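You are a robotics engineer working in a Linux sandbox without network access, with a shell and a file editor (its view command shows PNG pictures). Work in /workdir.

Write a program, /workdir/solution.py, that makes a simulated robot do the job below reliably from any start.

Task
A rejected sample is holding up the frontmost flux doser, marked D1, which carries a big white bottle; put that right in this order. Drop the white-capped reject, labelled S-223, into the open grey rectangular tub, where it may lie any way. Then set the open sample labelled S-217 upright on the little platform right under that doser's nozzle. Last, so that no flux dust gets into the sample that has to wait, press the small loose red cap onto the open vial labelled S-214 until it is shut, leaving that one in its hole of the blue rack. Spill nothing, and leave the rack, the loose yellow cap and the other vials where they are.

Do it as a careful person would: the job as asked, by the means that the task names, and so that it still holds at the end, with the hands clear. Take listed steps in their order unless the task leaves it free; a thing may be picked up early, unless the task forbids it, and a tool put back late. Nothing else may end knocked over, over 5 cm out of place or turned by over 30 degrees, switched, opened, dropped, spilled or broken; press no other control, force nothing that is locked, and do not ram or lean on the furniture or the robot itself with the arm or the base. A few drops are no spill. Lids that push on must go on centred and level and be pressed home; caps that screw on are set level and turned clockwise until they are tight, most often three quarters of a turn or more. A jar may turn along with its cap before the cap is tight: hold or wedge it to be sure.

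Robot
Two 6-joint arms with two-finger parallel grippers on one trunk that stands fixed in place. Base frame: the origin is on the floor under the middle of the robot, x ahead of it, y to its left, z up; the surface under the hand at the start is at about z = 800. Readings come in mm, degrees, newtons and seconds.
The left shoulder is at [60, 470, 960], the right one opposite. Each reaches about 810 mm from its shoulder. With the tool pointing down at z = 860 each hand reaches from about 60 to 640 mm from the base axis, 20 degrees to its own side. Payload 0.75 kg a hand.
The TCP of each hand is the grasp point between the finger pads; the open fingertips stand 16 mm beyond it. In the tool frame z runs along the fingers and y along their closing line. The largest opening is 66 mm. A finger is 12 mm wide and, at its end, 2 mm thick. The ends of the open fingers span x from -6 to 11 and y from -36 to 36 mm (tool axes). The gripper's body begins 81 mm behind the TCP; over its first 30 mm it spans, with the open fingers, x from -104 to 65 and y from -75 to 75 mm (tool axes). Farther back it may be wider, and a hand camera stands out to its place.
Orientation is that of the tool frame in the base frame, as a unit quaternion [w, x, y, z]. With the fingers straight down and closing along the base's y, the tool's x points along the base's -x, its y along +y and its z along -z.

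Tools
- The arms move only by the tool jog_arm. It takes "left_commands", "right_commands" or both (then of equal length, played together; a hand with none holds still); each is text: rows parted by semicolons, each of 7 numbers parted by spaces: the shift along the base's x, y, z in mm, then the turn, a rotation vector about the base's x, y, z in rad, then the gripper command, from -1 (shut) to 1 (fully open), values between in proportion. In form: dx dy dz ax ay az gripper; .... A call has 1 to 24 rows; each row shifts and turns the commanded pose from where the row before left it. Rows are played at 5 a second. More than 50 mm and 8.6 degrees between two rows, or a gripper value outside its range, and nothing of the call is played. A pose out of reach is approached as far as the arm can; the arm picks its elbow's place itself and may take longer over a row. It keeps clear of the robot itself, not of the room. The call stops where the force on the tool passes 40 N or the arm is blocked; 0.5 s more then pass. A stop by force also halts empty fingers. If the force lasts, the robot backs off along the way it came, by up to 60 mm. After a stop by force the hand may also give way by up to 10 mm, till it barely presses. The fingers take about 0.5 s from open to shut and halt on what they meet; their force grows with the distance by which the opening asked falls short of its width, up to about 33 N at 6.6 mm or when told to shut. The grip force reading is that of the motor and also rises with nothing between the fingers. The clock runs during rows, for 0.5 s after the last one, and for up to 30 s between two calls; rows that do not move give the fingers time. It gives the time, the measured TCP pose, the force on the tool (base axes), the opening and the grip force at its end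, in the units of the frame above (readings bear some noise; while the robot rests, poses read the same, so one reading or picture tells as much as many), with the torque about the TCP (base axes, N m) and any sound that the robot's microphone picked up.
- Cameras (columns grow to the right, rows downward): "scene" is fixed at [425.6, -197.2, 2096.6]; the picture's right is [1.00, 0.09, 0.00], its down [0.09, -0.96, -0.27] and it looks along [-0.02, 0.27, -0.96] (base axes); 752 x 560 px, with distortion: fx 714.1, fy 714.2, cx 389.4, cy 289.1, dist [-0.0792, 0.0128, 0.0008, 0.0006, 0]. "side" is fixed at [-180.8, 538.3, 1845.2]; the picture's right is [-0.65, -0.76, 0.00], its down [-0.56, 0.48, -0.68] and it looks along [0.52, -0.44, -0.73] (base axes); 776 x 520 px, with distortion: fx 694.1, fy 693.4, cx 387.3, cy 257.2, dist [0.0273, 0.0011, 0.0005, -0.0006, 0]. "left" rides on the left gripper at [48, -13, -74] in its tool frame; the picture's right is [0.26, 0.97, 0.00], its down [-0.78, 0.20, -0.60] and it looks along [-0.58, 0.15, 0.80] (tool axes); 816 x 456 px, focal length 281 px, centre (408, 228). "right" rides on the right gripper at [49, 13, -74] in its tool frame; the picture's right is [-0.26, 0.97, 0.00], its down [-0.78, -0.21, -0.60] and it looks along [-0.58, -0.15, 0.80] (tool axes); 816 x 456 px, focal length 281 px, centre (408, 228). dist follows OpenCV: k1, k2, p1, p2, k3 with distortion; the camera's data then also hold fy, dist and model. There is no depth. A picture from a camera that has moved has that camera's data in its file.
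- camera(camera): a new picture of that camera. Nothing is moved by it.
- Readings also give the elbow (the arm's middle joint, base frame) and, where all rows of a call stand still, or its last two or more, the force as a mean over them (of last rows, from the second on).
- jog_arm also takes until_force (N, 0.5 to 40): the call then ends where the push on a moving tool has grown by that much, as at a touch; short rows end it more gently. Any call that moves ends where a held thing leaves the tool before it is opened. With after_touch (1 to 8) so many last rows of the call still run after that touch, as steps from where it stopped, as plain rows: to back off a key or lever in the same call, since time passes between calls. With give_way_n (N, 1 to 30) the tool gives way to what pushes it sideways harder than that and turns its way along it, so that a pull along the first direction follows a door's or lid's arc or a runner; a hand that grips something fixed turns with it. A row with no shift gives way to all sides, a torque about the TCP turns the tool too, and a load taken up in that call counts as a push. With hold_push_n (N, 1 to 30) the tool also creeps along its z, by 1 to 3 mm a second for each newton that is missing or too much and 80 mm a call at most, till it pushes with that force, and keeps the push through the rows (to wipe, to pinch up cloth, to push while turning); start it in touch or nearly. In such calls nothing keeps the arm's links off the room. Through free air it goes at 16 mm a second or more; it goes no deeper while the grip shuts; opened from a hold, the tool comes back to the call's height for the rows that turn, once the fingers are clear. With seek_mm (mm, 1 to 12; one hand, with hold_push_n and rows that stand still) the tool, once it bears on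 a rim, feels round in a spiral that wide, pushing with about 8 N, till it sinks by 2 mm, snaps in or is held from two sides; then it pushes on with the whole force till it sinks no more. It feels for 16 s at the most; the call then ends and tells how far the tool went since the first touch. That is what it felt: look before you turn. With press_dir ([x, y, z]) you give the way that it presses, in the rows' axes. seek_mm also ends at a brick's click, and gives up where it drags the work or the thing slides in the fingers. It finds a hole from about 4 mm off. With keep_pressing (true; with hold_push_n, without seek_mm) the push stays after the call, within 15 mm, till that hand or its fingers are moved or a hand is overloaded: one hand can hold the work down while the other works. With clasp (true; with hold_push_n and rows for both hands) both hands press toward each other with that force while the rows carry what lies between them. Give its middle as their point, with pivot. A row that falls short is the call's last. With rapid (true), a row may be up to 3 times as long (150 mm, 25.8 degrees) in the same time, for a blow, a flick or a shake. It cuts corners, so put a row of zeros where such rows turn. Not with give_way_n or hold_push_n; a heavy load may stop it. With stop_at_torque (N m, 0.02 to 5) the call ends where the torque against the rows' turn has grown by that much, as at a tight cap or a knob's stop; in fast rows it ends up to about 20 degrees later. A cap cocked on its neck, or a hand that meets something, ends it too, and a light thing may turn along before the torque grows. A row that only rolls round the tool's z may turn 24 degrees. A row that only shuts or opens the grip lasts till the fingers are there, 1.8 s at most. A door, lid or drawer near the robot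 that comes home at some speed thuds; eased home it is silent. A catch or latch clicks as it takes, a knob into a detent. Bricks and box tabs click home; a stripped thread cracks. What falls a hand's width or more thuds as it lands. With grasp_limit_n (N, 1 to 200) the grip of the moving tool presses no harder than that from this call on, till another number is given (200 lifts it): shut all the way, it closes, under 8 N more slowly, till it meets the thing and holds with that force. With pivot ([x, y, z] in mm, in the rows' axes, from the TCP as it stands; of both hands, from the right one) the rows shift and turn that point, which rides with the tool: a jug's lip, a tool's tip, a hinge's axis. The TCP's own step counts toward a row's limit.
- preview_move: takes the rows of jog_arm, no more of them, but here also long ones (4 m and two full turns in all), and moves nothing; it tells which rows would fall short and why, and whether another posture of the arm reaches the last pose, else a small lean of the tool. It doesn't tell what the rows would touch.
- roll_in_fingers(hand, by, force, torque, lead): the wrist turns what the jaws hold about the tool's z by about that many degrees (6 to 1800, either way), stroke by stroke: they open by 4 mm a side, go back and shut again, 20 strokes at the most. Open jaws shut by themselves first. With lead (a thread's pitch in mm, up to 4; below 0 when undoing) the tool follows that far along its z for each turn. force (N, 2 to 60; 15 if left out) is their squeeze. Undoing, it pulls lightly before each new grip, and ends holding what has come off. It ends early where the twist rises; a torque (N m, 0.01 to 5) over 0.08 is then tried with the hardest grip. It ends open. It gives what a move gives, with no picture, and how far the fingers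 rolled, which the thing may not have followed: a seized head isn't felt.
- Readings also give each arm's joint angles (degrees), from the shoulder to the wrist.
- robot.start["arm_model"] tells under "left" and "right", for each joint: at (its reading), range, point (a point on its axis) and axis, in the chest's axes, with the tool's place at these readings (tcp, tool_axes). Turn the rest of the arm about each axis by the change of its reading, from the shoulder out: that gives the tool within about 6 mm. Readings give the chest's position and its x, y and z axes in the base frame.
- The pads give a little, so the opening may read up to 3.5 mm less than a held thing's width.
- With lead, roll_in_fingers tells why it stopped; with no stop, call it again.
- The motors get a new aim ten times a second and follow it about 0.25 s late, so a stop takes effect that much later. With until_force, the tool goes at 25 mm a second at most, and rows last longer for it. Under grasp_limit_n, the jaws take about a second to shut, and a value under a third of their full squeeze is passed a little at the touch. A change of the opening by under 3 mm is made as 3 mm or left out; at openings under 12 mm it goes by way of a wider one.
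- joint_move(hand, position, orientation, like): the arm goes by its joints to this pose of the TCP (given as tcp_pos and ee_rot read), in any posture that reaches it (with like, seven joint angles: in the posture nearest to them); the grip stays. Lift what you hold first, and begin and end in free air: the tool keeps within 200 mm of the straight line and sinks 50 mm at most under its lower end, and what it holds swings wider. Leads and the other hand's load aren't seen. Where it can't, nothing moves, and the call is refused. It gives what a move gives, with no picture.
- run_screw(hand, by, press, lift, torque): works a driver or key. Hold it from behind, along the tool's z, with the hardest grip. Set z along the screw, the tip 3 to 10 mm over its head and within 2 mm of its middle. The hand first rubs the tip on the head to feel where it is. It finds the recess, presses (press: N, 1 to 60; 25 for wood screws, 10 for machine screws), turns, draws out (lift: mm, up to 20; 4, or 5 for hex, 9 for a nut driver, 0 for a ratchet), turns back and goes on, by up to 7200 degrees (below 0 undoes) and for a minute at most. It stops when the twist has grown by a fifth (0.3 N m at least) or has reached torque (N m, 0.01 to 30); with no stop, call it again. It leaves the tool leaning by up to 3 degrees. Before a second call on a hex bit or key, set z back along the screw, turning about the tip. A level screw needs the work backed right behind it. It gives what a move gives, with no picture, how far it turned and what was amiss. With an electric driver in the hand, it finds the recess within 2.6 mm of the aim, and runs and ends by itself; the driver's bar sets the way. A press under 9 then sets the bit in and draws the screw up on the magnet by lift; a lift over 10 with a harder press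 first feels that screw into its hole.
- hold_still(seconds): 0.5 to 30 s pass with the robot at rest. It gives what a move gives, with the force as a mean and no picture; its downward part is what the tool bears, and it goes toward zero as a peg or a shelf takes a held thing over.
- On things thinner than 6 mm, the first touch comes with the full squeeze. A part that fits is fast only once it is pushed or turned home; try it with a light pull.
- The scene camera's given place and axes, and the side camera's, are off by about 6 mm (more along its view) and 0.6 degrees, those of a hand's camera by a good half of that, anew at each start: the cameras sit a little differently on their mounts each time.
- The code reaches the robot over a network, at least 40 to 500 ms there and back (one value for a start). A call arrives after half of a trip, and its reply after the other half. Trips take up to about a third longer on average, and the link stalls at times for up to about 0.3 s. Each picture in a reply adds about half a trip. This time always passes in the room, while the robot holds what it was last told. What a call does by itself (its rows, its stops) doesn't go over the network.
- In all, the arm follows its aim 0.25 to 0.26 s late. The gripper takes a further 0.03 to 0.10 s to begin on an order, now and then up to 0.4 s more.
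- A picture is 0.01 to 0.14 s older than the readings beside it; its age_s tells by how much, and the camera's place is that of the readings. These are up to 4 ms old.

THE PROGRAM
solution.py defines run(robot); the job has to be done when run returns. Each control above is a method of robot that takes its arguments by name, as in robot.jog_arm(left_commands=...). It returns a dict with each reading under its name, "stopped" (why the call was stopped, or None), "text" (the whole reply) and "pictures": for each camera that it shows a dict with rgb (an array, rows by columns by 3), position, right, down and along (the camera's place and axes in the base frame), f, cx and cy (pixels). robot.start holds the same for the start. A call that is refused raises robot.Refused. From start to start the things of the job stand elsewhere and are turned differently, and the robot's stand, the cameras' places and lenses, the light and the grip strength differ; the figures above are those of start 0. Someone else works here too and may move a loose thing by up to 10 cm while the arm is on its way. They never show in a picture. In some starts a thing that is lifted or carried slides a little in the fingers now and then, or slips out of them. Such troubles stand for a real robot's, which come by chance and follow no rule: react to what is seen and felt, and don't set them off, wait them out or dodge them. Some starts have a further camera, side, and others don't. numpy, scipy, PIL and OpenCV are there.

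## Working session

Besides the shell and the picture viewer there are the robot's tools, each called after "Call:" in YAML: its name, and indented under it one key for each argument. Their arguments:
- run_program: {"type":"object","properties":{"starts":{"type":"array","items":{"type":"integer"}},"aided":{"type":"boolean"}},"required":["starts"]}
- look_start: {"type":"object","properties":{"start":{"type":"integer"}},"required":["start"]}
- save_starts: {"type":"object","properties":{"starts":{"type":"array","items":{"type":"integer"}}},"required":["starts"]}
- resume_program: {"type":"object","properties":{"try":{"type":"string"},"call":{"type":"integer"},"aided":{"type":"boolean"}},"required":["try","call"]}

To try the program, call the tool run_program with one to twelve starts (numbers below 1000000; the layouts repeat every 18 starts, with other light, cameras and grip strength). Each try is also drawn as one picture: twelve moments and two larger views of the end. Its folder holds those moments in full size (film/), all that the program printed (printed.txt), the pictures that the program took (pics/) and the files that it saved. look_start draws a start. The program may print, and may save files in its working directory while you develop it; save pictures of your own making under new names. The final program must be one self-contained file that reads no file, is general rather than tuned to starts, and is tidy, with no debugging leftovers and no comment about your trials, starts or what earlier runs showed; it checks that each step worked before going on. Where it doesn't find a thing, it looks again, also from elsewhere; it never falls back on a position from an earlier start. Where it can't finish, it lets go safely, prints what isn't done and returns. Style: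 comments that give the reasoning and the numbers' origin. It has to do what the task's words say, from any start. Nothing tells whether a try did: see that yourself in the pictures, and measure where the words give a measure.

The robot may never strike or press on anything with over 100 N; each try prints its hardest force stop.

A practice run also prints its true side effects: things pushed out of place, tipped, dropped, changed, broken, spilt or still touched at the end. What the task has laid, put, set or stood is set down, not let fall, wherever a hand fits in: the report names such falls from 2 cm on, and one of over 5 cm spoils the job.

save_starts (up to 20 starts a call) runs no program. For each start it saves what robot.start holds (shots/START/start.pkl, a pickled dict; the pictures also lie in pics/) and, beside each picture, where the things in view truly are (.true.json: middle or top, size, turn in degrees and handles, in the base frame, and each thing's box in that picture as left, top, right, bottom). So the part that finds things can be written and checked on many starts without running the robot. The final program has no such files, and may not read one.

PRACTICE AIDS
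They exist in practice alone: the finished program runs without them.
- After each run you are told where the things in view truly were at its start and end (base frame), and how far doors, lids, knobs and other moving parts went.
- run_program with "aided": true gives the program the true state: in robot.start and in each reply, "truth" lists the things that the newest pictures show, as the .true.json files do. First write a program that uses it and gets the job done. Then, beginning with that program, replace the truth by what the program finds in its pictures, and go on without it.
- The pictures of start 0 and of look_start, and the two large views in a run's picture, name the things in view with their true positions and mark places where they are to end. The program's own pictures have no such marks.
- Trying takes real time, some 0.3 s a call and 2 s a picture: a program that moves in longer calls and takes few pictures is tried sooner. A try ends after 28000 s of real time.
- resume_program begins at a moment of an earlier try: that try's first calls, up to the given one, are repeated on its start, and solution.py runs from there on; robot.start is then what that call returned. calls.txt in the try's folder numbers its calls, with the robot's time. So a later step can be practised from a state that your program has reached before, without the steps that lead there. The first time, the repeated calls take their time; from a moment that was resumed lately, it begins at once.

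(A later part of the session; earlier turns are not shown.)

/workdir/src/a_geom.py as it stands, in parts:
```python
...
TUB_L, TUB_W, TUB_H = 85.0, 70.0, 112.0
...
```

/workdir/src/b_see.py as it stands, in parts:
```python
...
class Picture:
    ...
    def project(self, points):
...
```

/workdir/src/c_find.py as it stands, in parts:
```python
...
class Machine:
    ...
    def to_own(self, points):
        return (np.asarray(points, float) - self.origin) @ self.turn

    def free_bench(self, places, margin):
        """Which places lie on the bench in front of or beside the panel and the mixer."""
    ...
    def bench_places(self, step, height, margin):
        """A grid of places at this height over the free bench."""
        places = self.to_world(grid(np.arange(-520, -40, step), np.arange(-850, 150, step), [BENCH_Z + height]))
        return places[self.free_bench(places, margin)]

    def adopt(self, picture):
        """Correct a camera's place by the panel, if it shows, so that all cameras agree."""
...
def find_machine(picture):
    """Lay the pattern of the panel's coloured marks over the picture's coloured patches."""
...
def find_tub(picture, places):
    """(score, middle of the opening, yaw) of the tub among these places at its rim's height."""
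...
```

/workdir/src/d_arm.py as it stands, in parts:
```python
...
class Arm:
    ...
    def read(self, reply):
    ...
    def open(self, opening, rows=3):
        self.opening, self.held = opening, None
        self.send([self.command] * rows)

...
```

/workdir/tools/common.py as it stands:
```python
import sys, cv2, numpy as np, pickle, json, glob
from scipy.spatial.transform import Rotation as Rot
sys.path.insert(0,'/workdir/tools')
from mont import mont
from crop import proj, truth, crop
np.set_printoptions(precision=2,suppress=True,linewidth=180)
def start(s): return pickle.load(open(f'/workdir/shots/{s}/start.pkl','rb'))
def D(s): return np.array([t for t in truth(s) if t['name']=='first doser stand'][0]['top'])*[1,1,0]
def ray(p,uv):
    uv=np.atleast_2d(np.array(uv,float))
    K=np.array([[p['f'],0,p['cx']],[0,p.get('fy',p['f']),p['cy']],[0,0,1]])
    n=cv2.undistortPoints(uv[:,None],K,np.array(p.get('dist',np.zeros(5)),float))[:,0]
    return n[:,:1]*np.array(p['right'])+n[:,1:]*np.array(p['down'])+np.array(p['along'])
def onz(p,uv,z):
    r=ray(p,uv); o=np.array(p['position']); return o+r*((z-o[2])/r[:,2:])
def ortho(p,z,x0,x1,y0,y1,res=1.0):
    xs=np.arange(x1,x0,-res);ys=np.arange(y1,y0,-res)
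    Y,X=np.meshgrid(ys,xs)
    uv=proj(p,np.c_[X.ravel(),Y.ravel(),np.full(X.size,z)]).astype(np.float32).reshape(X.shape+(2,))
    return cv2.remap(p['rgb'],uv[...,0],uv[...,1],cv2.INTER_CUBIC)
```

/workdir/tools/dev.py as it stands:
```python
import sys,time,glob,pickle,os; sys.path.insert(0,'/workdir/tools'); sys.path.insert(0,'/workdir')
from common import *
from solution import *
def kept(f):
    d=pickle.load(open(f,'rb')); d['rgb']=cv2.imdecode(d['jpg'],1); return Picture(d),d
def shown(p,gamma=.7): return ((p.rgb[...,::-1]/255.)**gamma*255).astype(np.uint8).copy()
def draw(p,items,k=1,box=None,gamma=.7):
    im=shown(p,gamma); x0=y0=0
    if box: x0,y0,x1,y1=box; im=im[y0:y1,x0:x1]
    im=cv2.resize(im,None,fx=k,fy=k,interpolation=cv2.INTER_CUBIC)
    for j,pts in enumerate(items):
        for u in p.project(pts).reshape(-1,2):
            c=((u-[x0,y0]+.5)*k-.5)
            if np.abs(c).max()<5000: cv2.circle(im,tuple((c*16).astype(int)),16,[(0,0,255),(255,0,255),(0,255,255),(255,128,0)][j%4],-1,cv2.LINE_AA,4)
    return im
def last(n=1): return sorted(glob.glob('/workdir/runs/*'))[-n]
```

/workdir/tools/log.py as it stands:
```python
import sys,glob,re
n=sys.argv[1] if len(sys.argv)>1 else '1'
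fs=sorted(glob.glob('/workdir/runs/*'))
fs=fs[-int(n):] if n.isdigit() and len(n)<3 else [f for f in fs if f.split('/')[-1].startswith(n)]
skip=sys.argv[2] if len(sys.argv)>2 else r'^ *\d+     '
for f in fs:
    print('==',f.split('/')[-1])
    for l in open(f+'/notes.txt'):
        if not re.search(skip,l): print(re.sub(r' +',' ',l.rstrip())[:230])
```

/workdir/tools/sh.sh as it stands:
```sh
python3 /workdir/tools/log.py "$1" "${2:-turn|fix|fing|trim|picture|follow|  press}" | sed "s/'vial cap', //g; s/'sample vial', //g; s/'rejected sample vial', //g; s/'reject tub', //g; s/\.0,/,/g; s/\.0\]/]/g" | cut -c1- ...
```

Call:
run_program:
  starts: [100,101,102,103,104,105,106,107]

```text
start 100: the program ran to its end; ended at 197 s after 94 calls; force stops 0; side effects: none; picture: runs/023_start100/film.png
truly, at the start (base frame, mm): rejected sample vial middle [756.0, 370.0, 1026.0], turned -90.0 degrees; reject tub middle [406.0, 71.0, 856.0], turned 27.0 degrees; sample vial middle [382.0, 166.0, 831.0], turned 128.0 degrees; first doser stand top [756.0, 370.0, 995.0], turned -90.0 degrees; sample vial middle [480.0, -122.0, 835.0], turned -90.0 degrees; front clamp shoe middle [521.0, 503.0, 1273.0], slid to -0.0 (shut 0.0, open 4.0); front mixer clamp middle [521.0, 484.0, 1268.0], turned to 0.0 degrees (shut 0.0, open 155.0); front mixer cup middle [532.0, 483.0, 1206.0], turned to 0.0 degrees (shut 0.0, open 360.0); jar lid middle [494.0, -425.0, 859.0], turned -90.0 degrees; jar lid middle [494.0, -340.0, 859.0], turned -90.0 degrees; limestone jar middle [494.0, -425.0, 831.0], turned -90.0 degrees; iron ore jar middle [494.0, -340.0, 831.0], turned -90.0 degrees; sponge middle [509.0, -600.0, 816.0]; vial cap middle [400.0, -250.0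, 804.0], turned -90.0 degrees; vial cap middle [480.0, -206.0, 865.0], turned -90.0 degrees; sample spoon middle [529.0, -515.0, 807.0], turned 0.0 degrees
truly, at the end (base frame, mm): rejected sample vial middle [406.0, 68.0, 835.0], turned 168.0 degrees; reject tub middle [406.0, 71.0, 856.0], turned 27.0 degrees; sample vial middle [754.0, 368.0, 1026.0], turned -121.0 degrees; first doser stand top [756.0, 370.0, 995.0], turned -90.0 degrees; sample vial middle [479.0, -121.0, 835.0], turned -91.0 degrees; front mixer cup middle [532.0, 483.0, 1206.0], turned to 0.0 degrees (shut 0.0, open 360.0); front mixer clamp middle [521.0, 484.0, 1268.0], turned to 0.0 degrees (shut 0.0, open 155.0); front clamp shoe middle [521.0, 503.0, 1273.0], slid to -0.0 (shut 0.0, open 4.0); jar lid middle [494.0, -425.0, 859.0], turned -90.0 degrees; limestone jar middle [494.0, -425.0, 831.0], turned -90.0 degrees; jar lid middle [494.0, -340.0, 859.0], turned -90.0 degrees; sponge middle [509.0, -600.0, 816.0]
truly, parts that move: front clamp shoe slides from 0 (shut) to 4 (open) mm: -0 at the start, -0 to -0 on the way, -0 at the end; front mixer clamp turns from 0 (shut) to 155 (open) degrees: 0 at the start, 0 to 0 on the way, 0 at the end; front mixer cup turns from 0 (shut) to 360 (open) degrees: 0 at the start, 0 to 0 on the way, 0 at the end; main switch turns from 0 (shut) to 90 (open) degrees: 90 at the start, 90 to 90 on the way, 90 at the end; reset switch turns from 0 (shut) to 60 (open) degrees: 60 at the start, 60 to 60 on the way, 60 at the end; extraction switch turns from 0 (shut) to 60 (open) degrees: 60 at the start, 60 to 60 on the way, 60 at the end; doser dial turns from 0 (shut) to 135 (open) degrees: 0 at the start, 0 to 0 on the way, 0 at the end;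 grams dial turns from 0 (shut) to 100 (open) degrees: 0 at the start, 0 to 0 on the way, 0 at the end
Done.

start 101: the program ran to its end; ended at 22 s after 9 calls; force stops 0; side effects: none; picture: runs/023_start101/film.png
truly, at the start (base frame, mm): rejected sample vial middle [706.0, 370.0, 1026.0], turned -90.0 degrees; reject tub middle [447.0, 64.0, 856.0], turned 91.0 degrees; sample vial middle [374.0, 229.0, 831.0], turned 14.0 degrees; first doser stand top [706.0, 370.0, 995.0], turned -90.0 degrees; sample vial middle [435.0, -122.0, 835.0], turned -90.0 degrees; front clamp shoe middle [471.0, 503.0, 1273.0], slid to -0.0 (shut 0.0, open 4.0); front mixer clamp middle [471.0, 484.0, 1268.0], turned to 0.0 degrees (shut 0.0, open 155.0); front mixer cup middle [481.0, 483.0, 1206.0], turned to 0.0 degrees (shut 0.0, open 360.0); jar lid middle [449.0, -425.0, 859.0], turned -90.0 degrees; jar lid middle [449.0, -340.0, 859.0], turned -90.0 degrees; limestone jar middle [449.0, -425.0, 831.0], turned -90.0 degrees; iron ore jar middle [449.0, -340.0, 831.0], turned -90.0 degrees; sponge middle [464.0, -600.0, 816.0]; sample spoon middle [484.0, -515.0, 807.0], turned 0.0 degrees; vial cap middle [435.0, -206.0, 865.0], turned -90.0 degrees; vial cap middle [350.0, -250.0, 804.0], turned -90.0 degrees
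truly, at the end (base frame, mm): rejected sample vial middle [706.0, 370.0, 1026.0], turned -90.0 degrees; reject tub middle [447.0, 64.0, 856.0], turned 91.0 degrees; sample vial middle [374.0, 229.0, 831.0], turned 14.0 degrees; first doser stand top [706.0, 370.0, 995.0], turned -90.0 degrees; sample vial middle [435.0, -122.0, 835.0], turned -90.0 degrees; front mixer cup middle [481.0, 483.0, 1206.0], turned to 0.0 degrees (shut 0.0, open 360.0); front mixer clamp middle [471.0, 484.0, 1268.0], turned to 0.0 degrees (shut 0.0, open 155.0); front clamp shoe middle [471.0, 503.0, 1273.0], slid to -0.0 (shut 0.0, open 4.0); jar lid middle [449.0, -425.0, 859.0], turned -90.0 degrees; limestone jar middle [449.0, -425.0, 831.0], turned -90.0 degrees; jar lid middle [449.0, -340.0, 859.0], turned -90.0 degrees; sponge middle [464.0, -600.0, 816.0]; iron ore jar middle [449.0, -340.0, 831.0], turned -90.0 degrees; sample spoon middle [484.0, -515.0, 807.0], turned 0.0 degrees
truly, parts that move: front clamp shoe slides from 0 (shut) to 4 (open) mm: -0 at the start, -0 to -0 on the way, -0 at the end; front mixer clamp turns from 0 (shut) to 155 (open) degrees: 0 at the start, 0 to 0 on the way, 0 at the end; front mixer cup turns from 0 (shut) to 360 (open) degrees: 0 at the start, 0 to 0 on the way, 0 at the end; extraction switch turns from 0 (shut) to 60 (open) degrees: 60 at the start, 60 to 60 on the way, 60 at the end; reset switch turns from 0 (shut) to 60 (open) degrees: 60 at the start, 60 to 60 on the way, 60 at the end; doser dial turns from 0 (shut) to 135 (open) degrees: 0 at the start, 0 to 0 on the way, 0 at the end; grams dial turns from 0 (shut) to 100 (open) degrees: 0 at the start, 0 to 0 on the way, 0 at the end; dose button slides from 0 (shut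) to 4 (open) mm: -0 at the start, -0 to -0 on the way, -0 at the end
Stopped: the left arm finds no free way. Not done: drop S-223 into the tub; set S-217 under D1's nozzle; shut S-214 with the red cap.

start 102: the program ran to its end; ended at 210 s after 102 calls; force stops 0; side effects: none; picture: runs/023_start102/film.png
truly, at the start (base frame, mm): rejected sample vial middle [706.0, 320.0, 1026.0], turned -90.0 degrees; reject tub middle [235.0, 190.0, 856.0], turned -91.0 degrees; sample vial middle [350.0, 179.0, 831.0], turned -144.0 degrees; first doser stand top [706.0, 320.0, 995.0], turned -90.0 degrees; sample vial middle [419.0, -172.0, 835.0], turned -90.0 degrees; front mixer cup middle [481.0, 433.0, 1206.0], turned to 0.0 degrees (shut 0.0, open 360.0); front mixer clamp middle [471.0, 434.0, 1268.0], turned to 0.0 degrees (shut 0.0, open 155.0); jar lid middle [433.0, -475.0, 859.0], turned -90.0 degrees; jar lid middle [433.0, -390.0, 859.0], turned -90.0 degrees; limestone jar middle [433.0, -475.0, 831.0], turned -90.0 degrees; iron ore jar middle [433.0, -390.0, 831.0], turned -90.0 degrees; vial cap middle [419.0, -256.0, 865.0], turned -90.0 degrees; vial cap middle [350.0, -300.0, 804.0], turned -90.0 degrees; dosed sample vial middle [419.0, -256.0, 835.0], turned -90.0 degrees; sample spoon middle [468.0, -565.0, 807.0], turned 0.0 degrees; sponge middle [448.0, -650.0, 816.0]
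truly, at the end (base frame, mm): rejected sample vial middle [236.0, 189.0, 837.0], turned -107.0 degrees; reject tub middle [235.0, 190.0, 856.0], turned -91.0 degrees; sample vial middle [706.0, 321.0, 1026.0], turned -19.0 degrees; first doser stand top [706.0, 320.0, 995.0], turned -90.0 degrees; sample vial middle [419.0, -172.0, 835.0], turned -90.0 degrees; front mixer cup middle [481.0, 433.0, 1206.0], turned to 0.0 degrees (shut 0.0, open 360.0); front mixer clamp middle [471.0, 434.0, 1268.0], turned to 0.0 degrees (shut 0.0, open 155.0); jar lid middle [433.0, -475.0, 859.0], turned -90.0 degrees; jar lid middle [433.0, -390.0, 859.0], turned -90.0 degrees; limestone jar middle [433.0, -475.0, 831.0], turned -90.0 degrees; iron ore jar middle [433.0, -390.0, 831.0], turned -90.0 degrees; sponge middle [448.0, -650.0, 816.0]; vial cap middle [350.0, -300.0, 804.0], turned -90.0 degrees; vial cap middle [419.0, -256.0, 865.0], turned -90.0 degrees; sample spoon middle [468.0, -565.0, 807.0], turned 0.0 degrees; vial cap middle [221.0, 186.0, 863.0], turned -107.0 degrees
truly, parts that move: front mixer cup turns from 0 (shut) to 360 (open) degrees: 0 at the start, 0 to 0 on the way, 0 at the end; front mixer clamp turns from 0 (shut) to 155 (open) degrees: 0 at the start, 0 to 0 on the way, 0 at the end; reset switch turns from 0 (shut) to 60 (open) degrees: 60 at the start, 60 to 60 on the way, 60 at the end; main switch turns from 0 (shut) to 90 (open) degrees: 90 at the start, 90 to 90 on the way, 90 at the end; extraction switch turns from 0 (shut) to 60 (open) degrees: 60 at the start, 60 to 60 on the way, 60 at the end; doser dial turns from 0 (shut) to 135 (open) degrees: 0 at the start, 0 to 0 on the way, 0 at the end; grams dial turns from 0 (shut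) to 100 (open) degrees: 0 at the start, 0 to 0 on the way, 0 at the end; dose button slides from 0 (shut) to 4 (open) mm: -0 at the start, -0 to -0 on the way, -0 at the end
Done.

start 103: the program ran to its end; ended at 59 s after 27 calls; force stops 0; side effects: none; picture: runs/023_start103/film.png
truly, at the start (base frame, mm): rejected sample vial middle [706.0, 220.0, 1026.0], turned -90.0 degrees; reject tub middle [356.0, -14.0, 856.0], turned -173.0 degrees; sample vial middle [419.0, 105.0, 831.0], turned -120.0 degrees; first doser stand top [706.0, 220.0, 995.0], turned -90.0 degrees; sample vial middle [557.0, -272.0, 835.0], turned -90.0 degrees; front mixer cup middle [482.0, 333.0, 1206.0], turned to 0.0 degrees (shut 0.0, open 360.0); front clamp shoe middle [471.0, 353.0, 1273.0], slid to -0.0 (shut 0.0, open 4.0); front mixer clamp middle [471.0, 334.0, 1268.0], turned to 0.0 degrees (shut 0.0, open 155.0); vial cap middle [350.0, -170.0, 804.0], turned -90.0 degrees; rear mixer button middle [529.0, -174.0, 856.0], slid to -0.0 (shut 0.0, open 4.0); front mixer button middle [529.0, -126.0, 856.0], slid to -0.0 (shut 0.0, open 4.0); dose button middle [529.0, -78.0, 856.0], slid to -0.0 (shut 0.0, open 4.0)
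truly, at the end (base frame, mm): rejected sample vial middle [362.0, -14.0, 838.0], turned 175.0 degrees; reject tub middle [356.0, -14.0, 856.0], turned -173.0 degrees; sample vial middle [419.0, 105.0, 831.0], turned -120.0 degrees; first doser stand top [706.0, 220.0, 995.0], turned -90.0 degrees; sample vial middle [557.0, -272.0, 835.0], turned -90.0 degrees; front mixer cup middle [482.0, 333.0, 1206.0], turned to 0.0 degrees (shut 0.0, open 360.0); front clamp shoe middle [471.0, 353.0, 1273.0], slid to -0.0 (shut 0.0, open 4.0); front mixer clamp middle [471.0, 334.0, 1268.0], turned to 0.0 degrees (shut 0.0, open 155.0); vial cap middle [350.0, -400.0, 804.0], turned -90.0 degrees; jar lid middle [571.0, -490.0, 859.0], turned -90.0 degrees; jar lid middle [571.0, -575.0, 859.0], turned -90.0 degrees
truly, parts that move: front mixer cup turns from 0 (shut) to 360 (open) degrees: 0 at the start, 0 to 0 on the way, 0 at the end; front clamp shoe slides from 0 (shut) to 4 (open) mm: -0 at the start, -0 to -0 on the way, -0 at the end; front mixer clamp turns from 0 (shut) to 155 (open) degrees: 0 at the start, 0 to 0 on the way, 0 at the end; rear mixer button slides from 0 (shut) to 4 (open) mm: -0 at the start, -0 to -0 on the way, -0 at the end; front mixer button slides from 0 (shut) to 4 (open) mm: -0 at the start, -0 to -0 on the way, -0 at the end; dose button slides from 0 (shut) to 4 (open) mm: -0 at the start, -0 to -0 on the way, -0 at the end; reset switch turns from 0 (shut) to 60 (open) degrees: 60 at the start, 60 to 60 on the way, 60 at the end; extraction switch turns from 0 (shut) to 60 (open) degrees: 60 at the start, 60 to 60 on the way, 60 at the end
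Stopped: the left arm finds no free way. Not done: drop S-223 into the tub; set S-217 under D1's nozzle; shut S-214 with the red cap.

start 104: the program ran to its end; ended at 68 s after 31 calls; force stops 0; side effects: none; picture: runs/023_start104/film.png
truly, at the start (base frame, mm): rejected sample vial middle [706.0, 220.0, 1026.0], turned -90.0 degrees; reject tub middle [274.0, -103.0, 856.0], turned -4.0 degrees; sample vial middle [372.0, 17.0, 831.0], turned -88.0 degrees; first doser stand top [706.0, 220.0, 995.0], turned -90.0 degrees; sample vial middle [431.0, -272.0, 835.0], turned -90.0 degrees; front mixer cup middle [482.0, 333.0, 1206.0], turned to 0.0 degrees (shut 0.0, open 360.0); front mixer clamp middle [471.0, 334.0, 1268.0], turned to 0.0 degrees (shut 0.0, open 155.0); vial cap middle [431.0, -356.0, 865.0], turned -90.0 degrees; vial cap middle [350.0, -170.0, 804.0], turned -90.0 degrees; blank vial middle [473.0, -272.0, 835.0], turned -90.0 degrees; rear mixer button middle [529.0, -174.0, 856.0], slid to -0.0 (shut 0.0, open 4.0); front mixer button middle [529.0, -126.0, 856.0], slid to -0.0 (shut 0.0, open 4.0); dosed sample vial middle [431.0, -356.0, 835.0], turned -90.0 degrees; blank vial middle [473.0, -314.0, 835.0], turned -90.0 degrees; small vial rack middle [452.0, -335.0, 821.0], turned -90.0 degrees; dose button middle [529.0, -78.0, 856.0], slid to -0.0 (shut 0.0, open 4.0)
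truly, at the end (base frame, mm): rejected sample vial middle [273.0, -113.0, 835.0], turned 149.0 degrees; reject tub middle [274.0, -103.0, 856.0], turned -4.0 degrees; sample vial middle [372.0, 17.0, 831.0], turned -88.0 degrees; first doser stand top [706.0, 220.0, 995.0], turned -90.0 degrees; sample vial middle [431.0, -272.0, 835.0], turned -90.0 degrees; front mixer cup middle [482.0, 333.0, 1206.0], turned to 0.0 degrees (shut 0.0, open 360.0); front mixer clamp middle [471.0, 334.0, 1268.0], turned to 0.0 degrees (shut 0.0, open 155.0); jar lid middle [445.0, -490.0, 859.0], turned -90.0 degrees; jar lid middle [445.0, -575.0, 859.0], turned -90.0 degrees; vial cap middle [431.0, -356.0, 865.0], turned -90.0 degrees; vial cap middle [350.0, -400.0, 804.0], turned -90.0 degrees; iron ore jar middle [445.0, -490.0, 831.0], turned -90.0 degrees; limestone jar middle [445.0, -575.0, 831.0], turned -90.0 degrees; dosed sample vial middle [431.0, -356.0, 835.0], turned -90.0 degrees; small vial rack middle [452.0, -335.0, 821.0], turned -90.0 degrees; blank vial middle [473.0, -314.0, 835.0], turned -90.0 degrees
truly, parts that move: front mixer cup turns from 0 (shut) to 360 (open) degrees: 0 at the start, 0 to 0 on the way, 0 at the end; front mixer clamp turns from 0 (shut) to 155 (open) degrees: 0 at the start, 0 to 0 on the way, 0 at the end; rear mixer button slides from 0 (shut) to 4 (open) mm: -0 at the start, -0 to -0 on the way, -0 at the end; front mixer button slides from 0 (shut) to 4 (open) mm: -0 at the start, -0 to -0 on the way, -0 at the end; dose button slides from 0 (shut) to 4 (open) mm: -0 at the start, -0 to -0 on the way, -0 at the end; reset switch turns from 0 (shut) to 60 (open) degrees: 60 at the start, 60 to 60 on the way, 60 at the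 end; main switch turns from 0 (shut) to 90 (open) degrees: 90 at the start, 90 to 90 on the way, 90 at the end; extraction switch turns from 0 (shut) to 60 (open) degrees: 60 at the start, 60 to 60 on the way, 60 at the end
Stopped: the left arm finds no free way. Not done: drop S-223 into the tub; set S-217 under D1's nozzle; shut S-214 with the red cap.

start 105: the program ran to its end; ended at 60 s after 27 calls; force stops 0; side effects: none; picture: runs/023_start105/film.png
truly, at the start (base frame, mm): rejected sample vial middle [706.0, 320.0, 1026.0], turned -90.0 degrees; reject tub middle [360.0, 1.0, 856.0], turned -179.0 degrees; sample vial middle [287.0, 85.0, 831.0], turned 75.0 degrees; first doser stand top [706.0, 320.0, 995.0], turned -90.0 degrees; sample vial middle [555.0, -172.0, 835.0], turned -90.0 degrees; front mixer cup middle [481.0, 433.0, 1206.0], turned to 0.0 degrees (shut 0.0, open 360.0); front mixer clamp middle [471.0, 434.0, 1268.0], turned to 0.0 degrees (shut 0.0, open 155.0); vial cap middle [350.0, -300.0, 804.0], turned -90.0 degrees; jar lid middle [569.0, -475.0, 859.0], turned -90.0 degrees; jar lid middle [569.0, -390.0, 859.0], turned -90.0 degrees; reset switch middle [521.0, 278.0, 860.0], turned to 60.0 degrees (shut 0.0, open 60.0); limestone jar middle [569.0, -475.0, 831.0], turned -90.0 degrees; iron ore jar middle [569.0, -390.0, 831.0], turned -90.0 degrees; vial cap middle [555.0, -256.0, 865.0], turned -90.0 degrees; vial cap middle [706.0, 320.0, 1056.0], turned -90.0 degrees
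truly, at the end (base frame, mm): rejected sample vial middle [360.0, -12.0, 835.0], turned 171.0 degrees; reject tub middle [360.0, 1.0, 856.0], turned -179.0 degrees; sample vial middle [287.0, 85.0, 831.0], turned 75.0 degrees; first doser stand top [706.0, 320.0, 995.0], turned -90.0 degrees; sample vial middle [555.0, -172.0, 835.0], turned -90.0 degrees; front mixer cup middle [481.0, 433.0, 1206.0], turned to 0.0 degrees (shut 0.0, open 360.0); front mixer clamp middle [471.0, 434.0, 1268.0], turned to 0.0 degrees (shut 0.0, open 155.0); vial cap middle [350.0, -300.0, 804.0], turned -90.0 degrees; jar lid middle [569.0, -475.0, 859.0], turned -90.0 degrees
truly, parts that move: front mixer cup turns from 0 (shut) to 360 (open) degrees: 0 at the start, 0 to 0 on the way, 0 at the end; front mixer clamp turns from 0 (shut) to 155 (open) degrees: 0 at the start, 0 to 0 on the way, 0 at the end; reset switch turns from 0 (shut) to 60 (open) degrees: 60 at the start, 60 to 60 on the way, 60 at the end; main switch turns from 0 (shut) to 90 (open) degrees: 90 at the start, 90 to 90 on the way, 90 at the end; extraction switch turns from 0 (shut) to 60 (open) degrees: 60 at the start, 60 to 60 on the way, 60 at the end; doser dial turns from 0 (shut) to 135 (open) degrees: 0 at the start, 0 to 0 on the way, 0 at the end; grams dial turns from 0 (shut) to 100 (open) degrees: 0 at the start, 0 to 0 on the way, 0 at the end; dose button slides from 0 (shut) to 4 (open) mm: -0 at the start, -0 to -0 on the way, -0 at the end
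Stopped: the left arm finds no free way. Not done: drop S-223 into the tub; set S-217 under D1's nozzle; shut S-214 with the red cap.

start 106: the program ran to its end; ended at 63 s after 28 calls; force stops 0; side effects: none; picture: runs/023_start106/film.png
truly, at the start (base frame, mm): rejected sample vial middle [756.0, 320.0, 1026.0], turned -90.0 degrees; reject tub middle [458.0, 22.0, 856.0], turned 104.0 degrees; sample vial middle [331.0, 57.0, 831.0], turned -24.0 degrees; first doser stand top [756.0, 320.0, 995.0], turned -90.0 degrees; sample vial middle [512.0, -172.0, 835.0], turned -90.0 degrees; front mixer cup middle [532.0, 433.0, 1206.0], turned to 0.0 degrees (shut 0.0, open 360.0); front mixer clamp middle [521.0, 434.0, 1268.0], turned to 0.0 degrees (shut 0.0, open 155.0); jar lid middle [526.0, -475.0, 859.0], turned -90.0 degrees; jar lid middle [526.0, -390.0, 859.0], turned -90.0 degrees; limestone jar middle [526.0, -475.0, 831.0], turned -90.0 degrees; vial cap middle [400.0, -300.0, 804.0], turned -90.0 degrees; iron ore jar middle [526.0, -390.0, 831.0], turned -90.0 degrees; vial cap middle [512.0, -256.0, 865.0], turned -90.0 degrees; dosed sample vial middle [512.0, -256.0, 835.0], turned -90.0 degrees; reset switch middle [571.0, 278.0, 860.0], turned to 60.0 degrees (shut 0.0, open 60.0)
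truly, at the end (base frame, mm): rejected sample vial middle [459.0, 19.0, 835.0], turned 174.0 degrees; reject tub middle [458.0, 22.0, 856.0], turned 104.0 degrees; sample vial middle [331.0, 57.0, 831.0], turned -24.0 degrees; first doser stand top [756.0, 320.0, 995.0], turned -90.0 degrees; sample vial middle [512.0, -172.0, 835.0], turned -90.0 degrees; front mixer cup middle [532.0, 433.0, 1206.0], turned to 0.0 degrees (shut 0.0, open 360.0); front mixer clamp middle [521.0, 434.0, 1268.0], turned to 0.0 degrees (shut 0.0, open 155.0); jar lid middle [526.0, -475.0, 859.0], turned -90.0 degrees; jar lid middle [526.0, -390.0, 859.0], turned -90.0 degrees; limestone jar middle [526.0, -475.0, 831.0], turned -90.0 degrees; vial cap middle [400.0, -300.0, 804.0], turned -90.0 degrees
truly, parts that move: front mixer cup turns from 0 (shut) to 360 (open) degrees: 0 at the start, 0 to 0 on the way, 0 at the end; front mixer clamp turns from 0 (shut) to 155 (open) degrees: 0 at the start, 0 to 0 on the way, 0 at the end; reset switch turns from 0 (shut) to 60 (open) degrees: 60 at the start, 60 to 60 on the way, 60 at the end; main switch turns from 0 (shut) to 90 (open) degrees: 90 at the start, 90 to 90 on the way, 90 at the end; extraction switch turns from 0 (shut) to 60 (open) degrees: 60 at the start, 60 to 60 on the way, 60 at the end; doser dial turns from 0 (shut) to 135 (open) degrees: 0 at the start, 0 to 0 on the way, 0 at the end; grams dial turns from 0 (shut) to 100 (open) degrees: 0 at the start, 0 to 0 on the way, 0 at the end; dose button slides from 0 (shut) to 4 (open) mm: -0 at the start, -0 to -0 on the way, -0 at the end
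Stopped: the left arm finds no free way. Not done: drop S-223 into the tub; set S-217 under D1's nozzle; shut S-214 with the red cap.

start 107: the program ran to its end; ended at 67 s after 29 calls; force stops 0; side effects: none; picture: runs/023_start107/film.png
truly, at the start (base frame, mm): rejected sample vial middle [706.0, 220.0, 1026.0], turned -90.0 degrees; reject tub middle [297.0, -37.0, 856.0], turned 2.0 degrees; sample vial middle [360.0, 84.0, 831.0], turned 149.0 degrees; first doser stand top [706.0, 220.0, 995.0], turned -90.0 degrees; sample vial middle [471.0, -272.0, 835.0], turned -90.0 degrees; front mixer cup middle [482.0, 333.0, 1206.0], turned to 0.0 degrees (shut 0.0, open 360.0); front mixer clamp middle [471.0, 334.0, 1268.0], turned to 0.0 degrees (shut 0.0, open 155.0); vial cap middle [350.0, -170.0, 804.0], turned -90.0 degrees; vial cap middle [471.0, -356.0, 865.0], turned -90.0 degrees; rear mixer button middle [529.0, -174.0, 856.0], slid to -0.0 (shut 0.0, open 4.0); front mixer button middle [529.0, -126.0, 856.0], slid to -0.0 (shut 0.0, open 4.0); dosed sample vial middle [471.0, -356.0, 835.0], turned -90.0 degrees; blank vial middle [513.0, -272.0, 835.0], turned -90.0 degrees
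truly, at the end (base frame, mm): rejected sample vial middle [283.0, -49.0, 835.0], turned 160.0 degrees; reject tub middle [297.0, -37.0, 856.0], turned 2.0 degrees; sample vial middle [360.0, 84.0, 831.0], turned 149.0 degrees; first doser stand top [706.0, 220.0, 995.0], turned -90.0 degrees; sample vial middle [471.0, -272.0, 835.0], turned -90.0 degrees; front mixer cup middle [482.0, 333.0, 1206.0], turned to 0.0 degrees (shut 0.0, open 360.0); front mixer clamp middle [471.0, 334.0, 1268.0], turned to 0.0 degrees (shut 0.0, open 155.0); vial cap middle [350.0, -400.0, 804.0], turned -90.0 degrees; jar lid middle [485.0, -490.0, 859.0], turned -90.0 degrees; jar lid middle [485.0, -575.0, 859.0], turned -90.0 degrees; vial cap middle [471.0, -356.0, 865.0], turned -90.0 degrees; iron ore jar middle [485.0, -490.0, 831.0], turned -90.0 degrees; limestone jar middle [485.0, -575.0, 831.0], turned -90.0 degrees; dosed sample vial middle [471.0, -356.0, 835.0], turned -90.0 degrees
truly, parts that move: front mixer cup turns from 0 (shut) to 360 (open) degrees: 0 at the start, 0 to 0 on the way, 0 at the end; front mixer clamp turns from 0 (shut) to 155 (open) degrees: 0 at the start, 0 to 0 on the way, 0 at the end; rear mixer button slides from 0 (shut) to 4 (open) mm: -0 at the start, -0 to -0 on the way, -0 at the end; front mixer button slides from 0 (shut) to 4 (open) mm: -0 at the start, -0 to -0 on the way, -0 at the end; reset switch turns from 0 (shut) to 60 (open) degrees: 60 at the start, 60 to 60 on the way, 60 at the end; main switch turns from 0 (shut) to 90 (open) degrees: 90 at the start, 90 to 90 on the way, 90 at the end; extraction switch turns from 0 (shut) to 60 (open) degrees: 60 at the start, 60 to 60 on the way, 60 at the end; doser dial turns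 from 0 (shut) to 135 (open) degrees: 0 at the start, 0 to 0 on the way, 0 at the end
Stopped: the left arm finds no free way. Not done: drop S-223 into the tub; set S-217 under D1's nozzle; shut S-214 with the red cap.
```

```bash
cd /workdir && bash tools/sh.sh 023_start101 "turn|fing|trim" | cut -c1-200; bash tools/sh.sh 023_start103 "turn|fing|trim|fix" | tail -12;  bash tools/sh.sh 023 | grep -E "==|peek|down|cap lies|AGAIN|settled|gauge|held" | head -70
```

```text
== 023_start101
 5 follow left [ 230. 520. 1150. 0. 90.] err [1.2 1. 0. ] F [8.4 5.9 9.7] gap 66.00
 8 follow right [ 230. -520. 1150. 0. 90.] err [ 1.8 0.4 -0.9] F [ 9.5 -1.1 8.5] gap 66.00
 8 picture 1 survey
 8 survey: missing ['the tub'] tub None None sample [373.6 222.7 862. ] cap [349.7 -26.2 807.8] waiting [ 433.5 -127.7 866. ]
 8 picture 2 survey
 8 survey: missing ['the tub'] tub None None sample [373.6 222.7 862. ] cap [349.7 -26.2 807.8] waiting [ 433.5 -127.7 866. ]
 15 follow left [ 300. 260. 1130. -20. 97.] err [-0.3 1.5 -1.6] F [-10.6 9.2 -10.4] gap 66.00
 15 picture 3 survey
 15 survey: missing ['the tub'] tub None None sample [373.6 222.7 862. ] cap [349.7 -26.2 807.8] waiting [ 433.5 -127.7 866. ]
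 22 follow left [ 230. 520. 1150. 0. 90.] err [0.8 0.1 0.3] F [ 3.5 -1.3 -5.1] gap 66.00
 35 tub plan 68.00 [ 257.6 -17.6 1007. -89.9 90. ]
 40 follow left [ 257.6 -17.6 1007. -89.9 90. ] err [2.3 0.4 0.8] F [-11.4 24.7 -10.5] gap 28.60
 40 picture 6 drop_reject
 40 sight the tub 0.72 [ 4. -3.4 -8.3] reach 18
 45 follow left [343.6 -24.7 968.2 -89.9 40. ] err [-0.5 0.5 1.3] F [ 0.9 -1.9 5.7] gap 28.60
 45 picture 7 drop_reject
 45 peek 0.52
 45 picture 8 drop_reject
 48 follow left [343.6 -24.7 940.2 -89.9 40. ] err [-0.8 -0.5 -0.5] F [ 3.1 -1.6 5.5] gap 28.60
 48 low
 53 follow left [343.6 -24.7 998.2 -89.9 40. ] err [ 0.1 -0.2 2.8] F [-1.8 -0.7 -8.3] gap 65.50
 59 follow left [ 230. 520. 1150. 0. 90.] err [-0.3 -1.6 2.9] F [ -6.8 -4. -11.3] gap 65.50
== 023_start100
 49 peek 0.51
 99 gauge 0.83 top [ 1.7 0.3 -0.9] lean 0.00
 99 held [-13.3 0.6 -2.2] 24.98
102 gauge 0.86 top [ 1.2 -0.5 -1.3] lean 0.11
102 held [-13.1 0.4 -2.2] 24.95
107 gauge 0.86 top [ 1.5 -0.4 -1.5] lean -0.09
107 held [-12.9 0.2 -2.3] 24.97
162 gauge 0.85 top [ 1.3 -0.2 1.2] lean -0.09
162 held [ 4.4 -0.2 11.9] 64.87
162 cap gauge
165 settled
167 down [-0.7 0.3 0.2]
172 cap lies 0.98 [-0.7 0.5 0.4]
189 cap lies 0.94 [-0.2 0.6 -0.9]
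== 023_start101
== 023_start102
 46 peek 0.34
105 gauge 0.87 top [ 0.7 -0.1 -0.8] lean 0.36
105 held [-13.8 0.4 -2. ] 25.32
108 gauge 0.90 top [ 0.6 0.1 -0.6] lean 0.31
108 held [-13.7 0.6 -2. ] 25.23
111 gauge 0.86 top [ 0. -0.2 -0. ] lean 0.31
111 held [-13.7 0.4 -2. ] 25.13
115 gauge 0.88 top [ 0.3 0.3 -0.3] lean 0.17
115 held [-13.6 0.7 -2.1] 25.08
119 gauge 0.85 top [ 0. -0.4 -0.1] lean 0.17
119 held [-13.7 0.3 -2.1] 25.03
123 gauge 0.87 top [0.1 0.3 0.2] lean 0.73
123 held [-13.5 0.5 -2. ] 24.81
177 gauge 0.93 top [ 1.5 -0.3 0.7] lean 0.69
177 held [ 4.5 -0.3 11.7] 64.17
177 cap gauge
179 settled
182 down [-0. 0.7 -0.6]
186 cap lies 0.90 [0.2 0. 0. ]
202 cap lies 0.90 [ 0.3 0.2 -1.2]
== 023_start103
 45 peek 0.52
== 023_start104
 53 peek 0.31
== 023_start105
 44 peek 0.47
== 023_start106
 48 peek 0.36
== 023_start107
 52 peek 0.24
```

```bash
cd /workdir && cat > /tmp/v.py <<'E'
exec(open('/workdir/tools/dev.py').read())
fs=sorted(glob.glob('runs/023_start101/k*.pkl'))
ps=[kept(f)[0] for f in fs]
m=find_machine(ps[0])
ims=[]
tub=np.array([447,58,912.])
for p in ps:
    m.adopt(p)
    print(find_tub(p,m.bench_places(3,TUB_H,25)), np.median(p.layers['grey']))
    u=p.project(tub).astype(int)
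    x0,y0=max(u[0]-90,0),max(u[1]-90,0)
    ims.append(cv2.resize(draw(p,[],3,(x0,y0,x0+180,y0+180),1),(540,540)))
print(m.to_own(tub), m.free_bench(tub[None],25))
a=np.hstack(ims); b=np.hstack([cv2.resize(shown(ps[0],1),(612,456)),shown(ps[2],1),np.zeros((456,1620-612-816,3),np.uint8)])
cv2.imwrite('view/a.png',np.vstack([a,b]))
E
python3 /tmp/v.py
```

```text
(0.6059647798538208, array([444.2,  58.3, 912. ]), 91.5) 4.3859944
(0.5839434862136841, array([446.2,  58.3, 912. ]), 93.0) 4.418939
(0.3407997488975525, array([ 429.6, -152.7,  912. ]), 43.0) 4.450306
[-258.2 -306.3  912. ] [ True]
```

View /workdir/view/a.png

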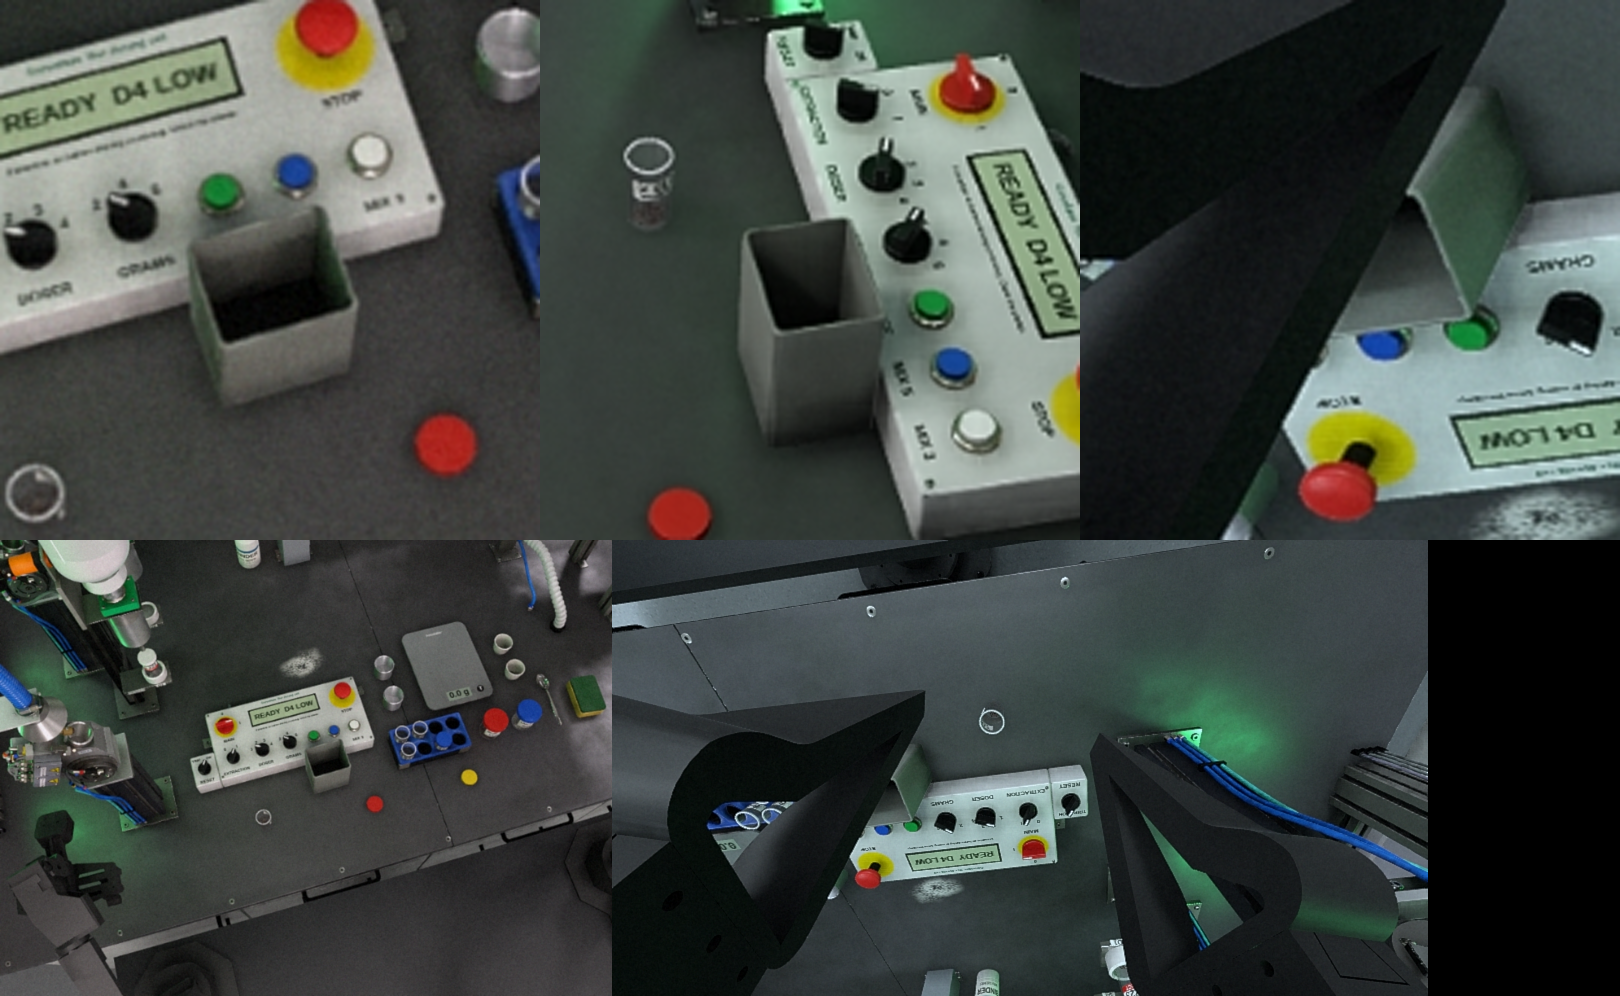

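Call:
save_starts:
  starts: [1001,1019,1037,1055,1073,1006,1024,1042,1060,1078,994,1012,1030,1048,992,1010,1028,1046,1000,1018]

```text
shots/1001: start.pkl, pics/000_scene.true.json, pics/000_right.true.json, pics/000_left.true.json, pics/000_side.true.json
shots/1019: start.pkl, pics/000_scene.true.json, pics/000_right.true.json, pics/000_left.true.json, pics/000_side.true.json
shots/1037: start.pkl, pics/000_scene.true.json, pics/000_right.true.json, pics/000_left.true.json, pics/000_side.true.json
shots/1055: start.pkl, pics/000_scene.true.json, pics/000_right.true.json, pics/000_left.true.json, pics/000_side.true.json
shots/1073: start.pkl, pics/000_scene.true.json, pics/000_right.true.json, pics/000_left.true.json, pics/000_side.true.json
shots/1006: start.pkl, pics/000_scene.true.json, pics/000_right.true.json, pics/000_left.true.json, pics/000_side.true.json
shots/1024: start.pkl, pics/000_scene.true.json, pics/000_right.true.json, pics/000_left.true.json, pics/000_side.true.json
shots/1042: start.pkl, pics/000_scene.true.json, pics/000_right.true.json, pics/000_left.true.json, pics/000_side.true.json
shots/1060: start.pkl, pics/000_scene.true.json, pics/000_right.true.json, pics/000_left.true.json, pics/000_side.true.json
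shots/1078: start.pkl, pics/000_scene.true.json, pics/000_right.true.json, pics/000_left.true.json, pics/000_side.true.json
shots/994: start.pkl, pics/000_scene.true.json, pics/000_right.true.json, pics/000_left.true.json, pics/000_side.true.json
shots/1012: start.pkl, pics/000_scene.true.json, pics/000_right.true.json, pics/000_left.true.json, pics/000_side.true.json
shots/1030: start.pkl, pics/000_scene.true.json, pics/000_right.true.json, pics/000_left.true.json, pics/000_side.true.json
shots/1048: start.pkl, pics/000_scene.true.json, pics/000_right.true.json, pics/000_left.true.json, pics/000_side.true.json
shots/992: start.pkl, pics/000_scene.true.json, pics/000_right.true.json, pics/000_left.true.json, pics/000_side.true.json
shots/1010: start.pkl, pics/000_scene.true.json, pics/000_right.true.json, pics/000_left.true.json, pics/000_side.true.json
shots/1028: start.pkl, pics/000_scene.true.json, pics/000_right.true.json, pics/000_left.true.json, pics/000_side.true.json
shots/1046: start.pkl, pics/000_scene.true.json, pics/000_right.true.json, pics/000_left.true.json, pics/000_side.true.json
shots/1000: start.pkl, pics/000_scene.true.json, pics/000_right.true.json, pics/000_left.true.json, pics/000_side.true.json
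shots/1018: start.pkl, pics/000_scene.true.json, pics/000_right.true.json, pics/000_left.true.json, pics/000_side.true.json
```

Call:
save_starts:
  starts: [2000,2001,2002,2003,2004,2005,2006,2007,2008,2009,2010,2011,2012,2013,2014,2015,2016,2017,2018,2019]

```text
shots/2000: start.pkl, pics/000_scene.true.json, pics/000_right.true.json, pics/000_left.true.json, pics/000_side.true.json
shots/2001: start.pkl, pics/000_scene.true.json, pics/000_right.true.json, pics/000_left.true.json, pics/000_side.true.json
shots/2002: start.pkl, pics/000_scene.true.json, pics/000_right.true.json, pics/000_left.true.json, pics/000_side.true.json
shots/2003: start.pkl, pics/000_scene.true.json, pics/000_right.true.json, pics/000_left.true.json, pics/000_side.true.json
shots/2004: start.pkl, pics/000_scene.true.json, pics/000_right.true.json, pics/000_left.true.json, pics/000_side.true.json
shots/2005: start.pkl, pics/000_scene.true.json, pics/000_right.true.json, pics/000_left.true.json, pics/000_side.true.json
shots/2006: start.pkl, pics/000_scene.true.json, pics/000_right.true.json, pics/000_left.true.json, pics/000_side.true.json
shots/2007: start.pkl, pics/000_scene.true.json, pics/000_right.true.json, pics/000_left.true.json, pics/000_side.true.json
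shots/2008: start.pkl, pics/000_scene.true.json, pics/000_right.true.json, pics/000_left.true.json, pics/000_side.true.json
shots/2009: start.pkl, pics/000_scene.true.json, pics/000_right.true.json, pics/000_left.true.json, pics/000_side.true.json
shots/2010: start.pkl, pics/000_scene.true.json, pics/000_right.true.json, pics/000_left.true.json, pics/000_side.true.json
shots/2011: start.pkl, pics/000_scene.true.json, pics/000_right.true.json, pics/000_left.true.json, pics/000_side.true.json
shots/2012: start.pkl, pics/000_scene.true.json, pics/000_right.true.json, pics/000_left.true.json, pics/000_side.true.json
shots/2013: start.pkl, pics/000_scene.true.json, pics/000_right.true.json, pics/000_left.true.json, pics/000_side.true.json
shots/2014: start.pkl, pics/000_scene.true.json, pics/000_right.true.json, pics/000_left.true.json, pics/000_side.true.json
shots/2015: start.pkl, pics/000_scene.true.json, pics/000_right.true.json, pics/000_left.true.json, pics/000_side.true.json
shots/2016: start.pkl, pics/000_scene.true.json, pics/000_right.true.json, pics/000_left.true.json, pics/000_side.true.json
shots/2017: start.pkl, pics/000_scene.true.json, pics/000_right.true.json, pics/000_left.true.json, pics/000_side.true.json
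shots/2018: start.pkl, pics/000_scene.true.json, pics/000_right.true.json, pics/000_left.true.json, pics/000_side.true.json
shots/2019: start.pkl, pics/000_scene.true.json, pics/000_right.true.json, pics/000_left.true.json, pics/000_side.true.json
```

Call:
save_starts:
  starts: [3020,3021,3022,3023,3024,3025,3026,3027,3028,3029,3030,3031,3032,3033,3034,3035,3036,3037,3038,101]

```text
shots/3020: start.pkl, pics/000_scene.true.json, pics/000_right.true.json, pics/000_left.true.json, pics/000_side.true.json
shots/3021: start.pkl, pics/000_scene.true.json, pics/000_right.true.json, pics/000_left.true.json, pics/000_side.true.json
shots/3022: start.pkl, pics/000_scene.true.json, pics/000_right.true.json, pics/000_left.true.json, pics/000_side.true.json
shots/3023: start.pkl, pics/000_scene.true.json, pics/000_right.true.json, pics/000_left.true.json, pics/000_side.true.json
shots/3024: start.pkl, pics/000_scene.true.json, pics/000_right.true.json, pics/000_left.true.json, pics/000_side.true.json
shots/3025: start.pkl, pics/000_scene.true.json, pics/000_right.true.json, pics/000_left.true.json, pics/000_side.true.json
shots/3026: start.pkl, pics/000_scene.true.json, pics/000_right.true.json, pics/000_left.true.json, pics/000_side.true.json
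shots/3027: start.pkl, pics/000_scene.true.json, pics/000_right.true.json, pics/000_left.true.json, pics/000_side.true.json
shots/3028: start.pkl, pics/000_scene.true.json, pics/000_right.true.json, pics/000_left.true.json, pics/000_side.true.json
shots/3029: start.pkl, pics/000_scene.true.json, pics/000_right.true.json, pics/000_left.true.json, pics/000_side.true.json
shots/3030: start.pkl, pics/000_scene.true.json, pics/000_right.true.json, pics/000_left.true.json, pics/000_side.true.json
shots/3031: start.pkl, pics/000_scene.true.json, pics/000_right.true.json, pics/000_left.true.json, pics/000_side.true.json
shots/3032: start.pkl, pics/000_scene.true.json, pics/000_right.true.json, pics/000_left.true.json, pics/000_side.true.json
shots/3033: start.pkl, pics/000_scene.true.json, pics/000_right.true.json, pics/000_left.true.json, pics/000_side.true.json
shots/3034: start.pkl, pics/000_scene.true.json, pics/000_right.true.json, pics/000_left.true.json, pics/000_side.true.json
shots/3035: start.pkl, pics/000_scene.true.json, pics/000_right.true.json, pics/000_left.true.json, pics/000_side.true.json
shots/3036: start.pkl, pics/000_scene.true.json, pics/000_right.true.json, pics/000_left.true.json, pics/000_side.true.json
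shots/3037: start.pkl, pics/000_scene.true.json, pics/000_right.true.json, pics/000_left.true.json, pics/000_side.true.json
shots/3038: start.pkl, pics/000_scene.true.json, pics/000_right.true.json, pics/000_left.true.json, pics/000_side.true.json
shots/101: start.pkl, pics/000_scene.true.json, pics/000_right.true.json, pics/000_left.true.json, pics/000_side.true.json
```

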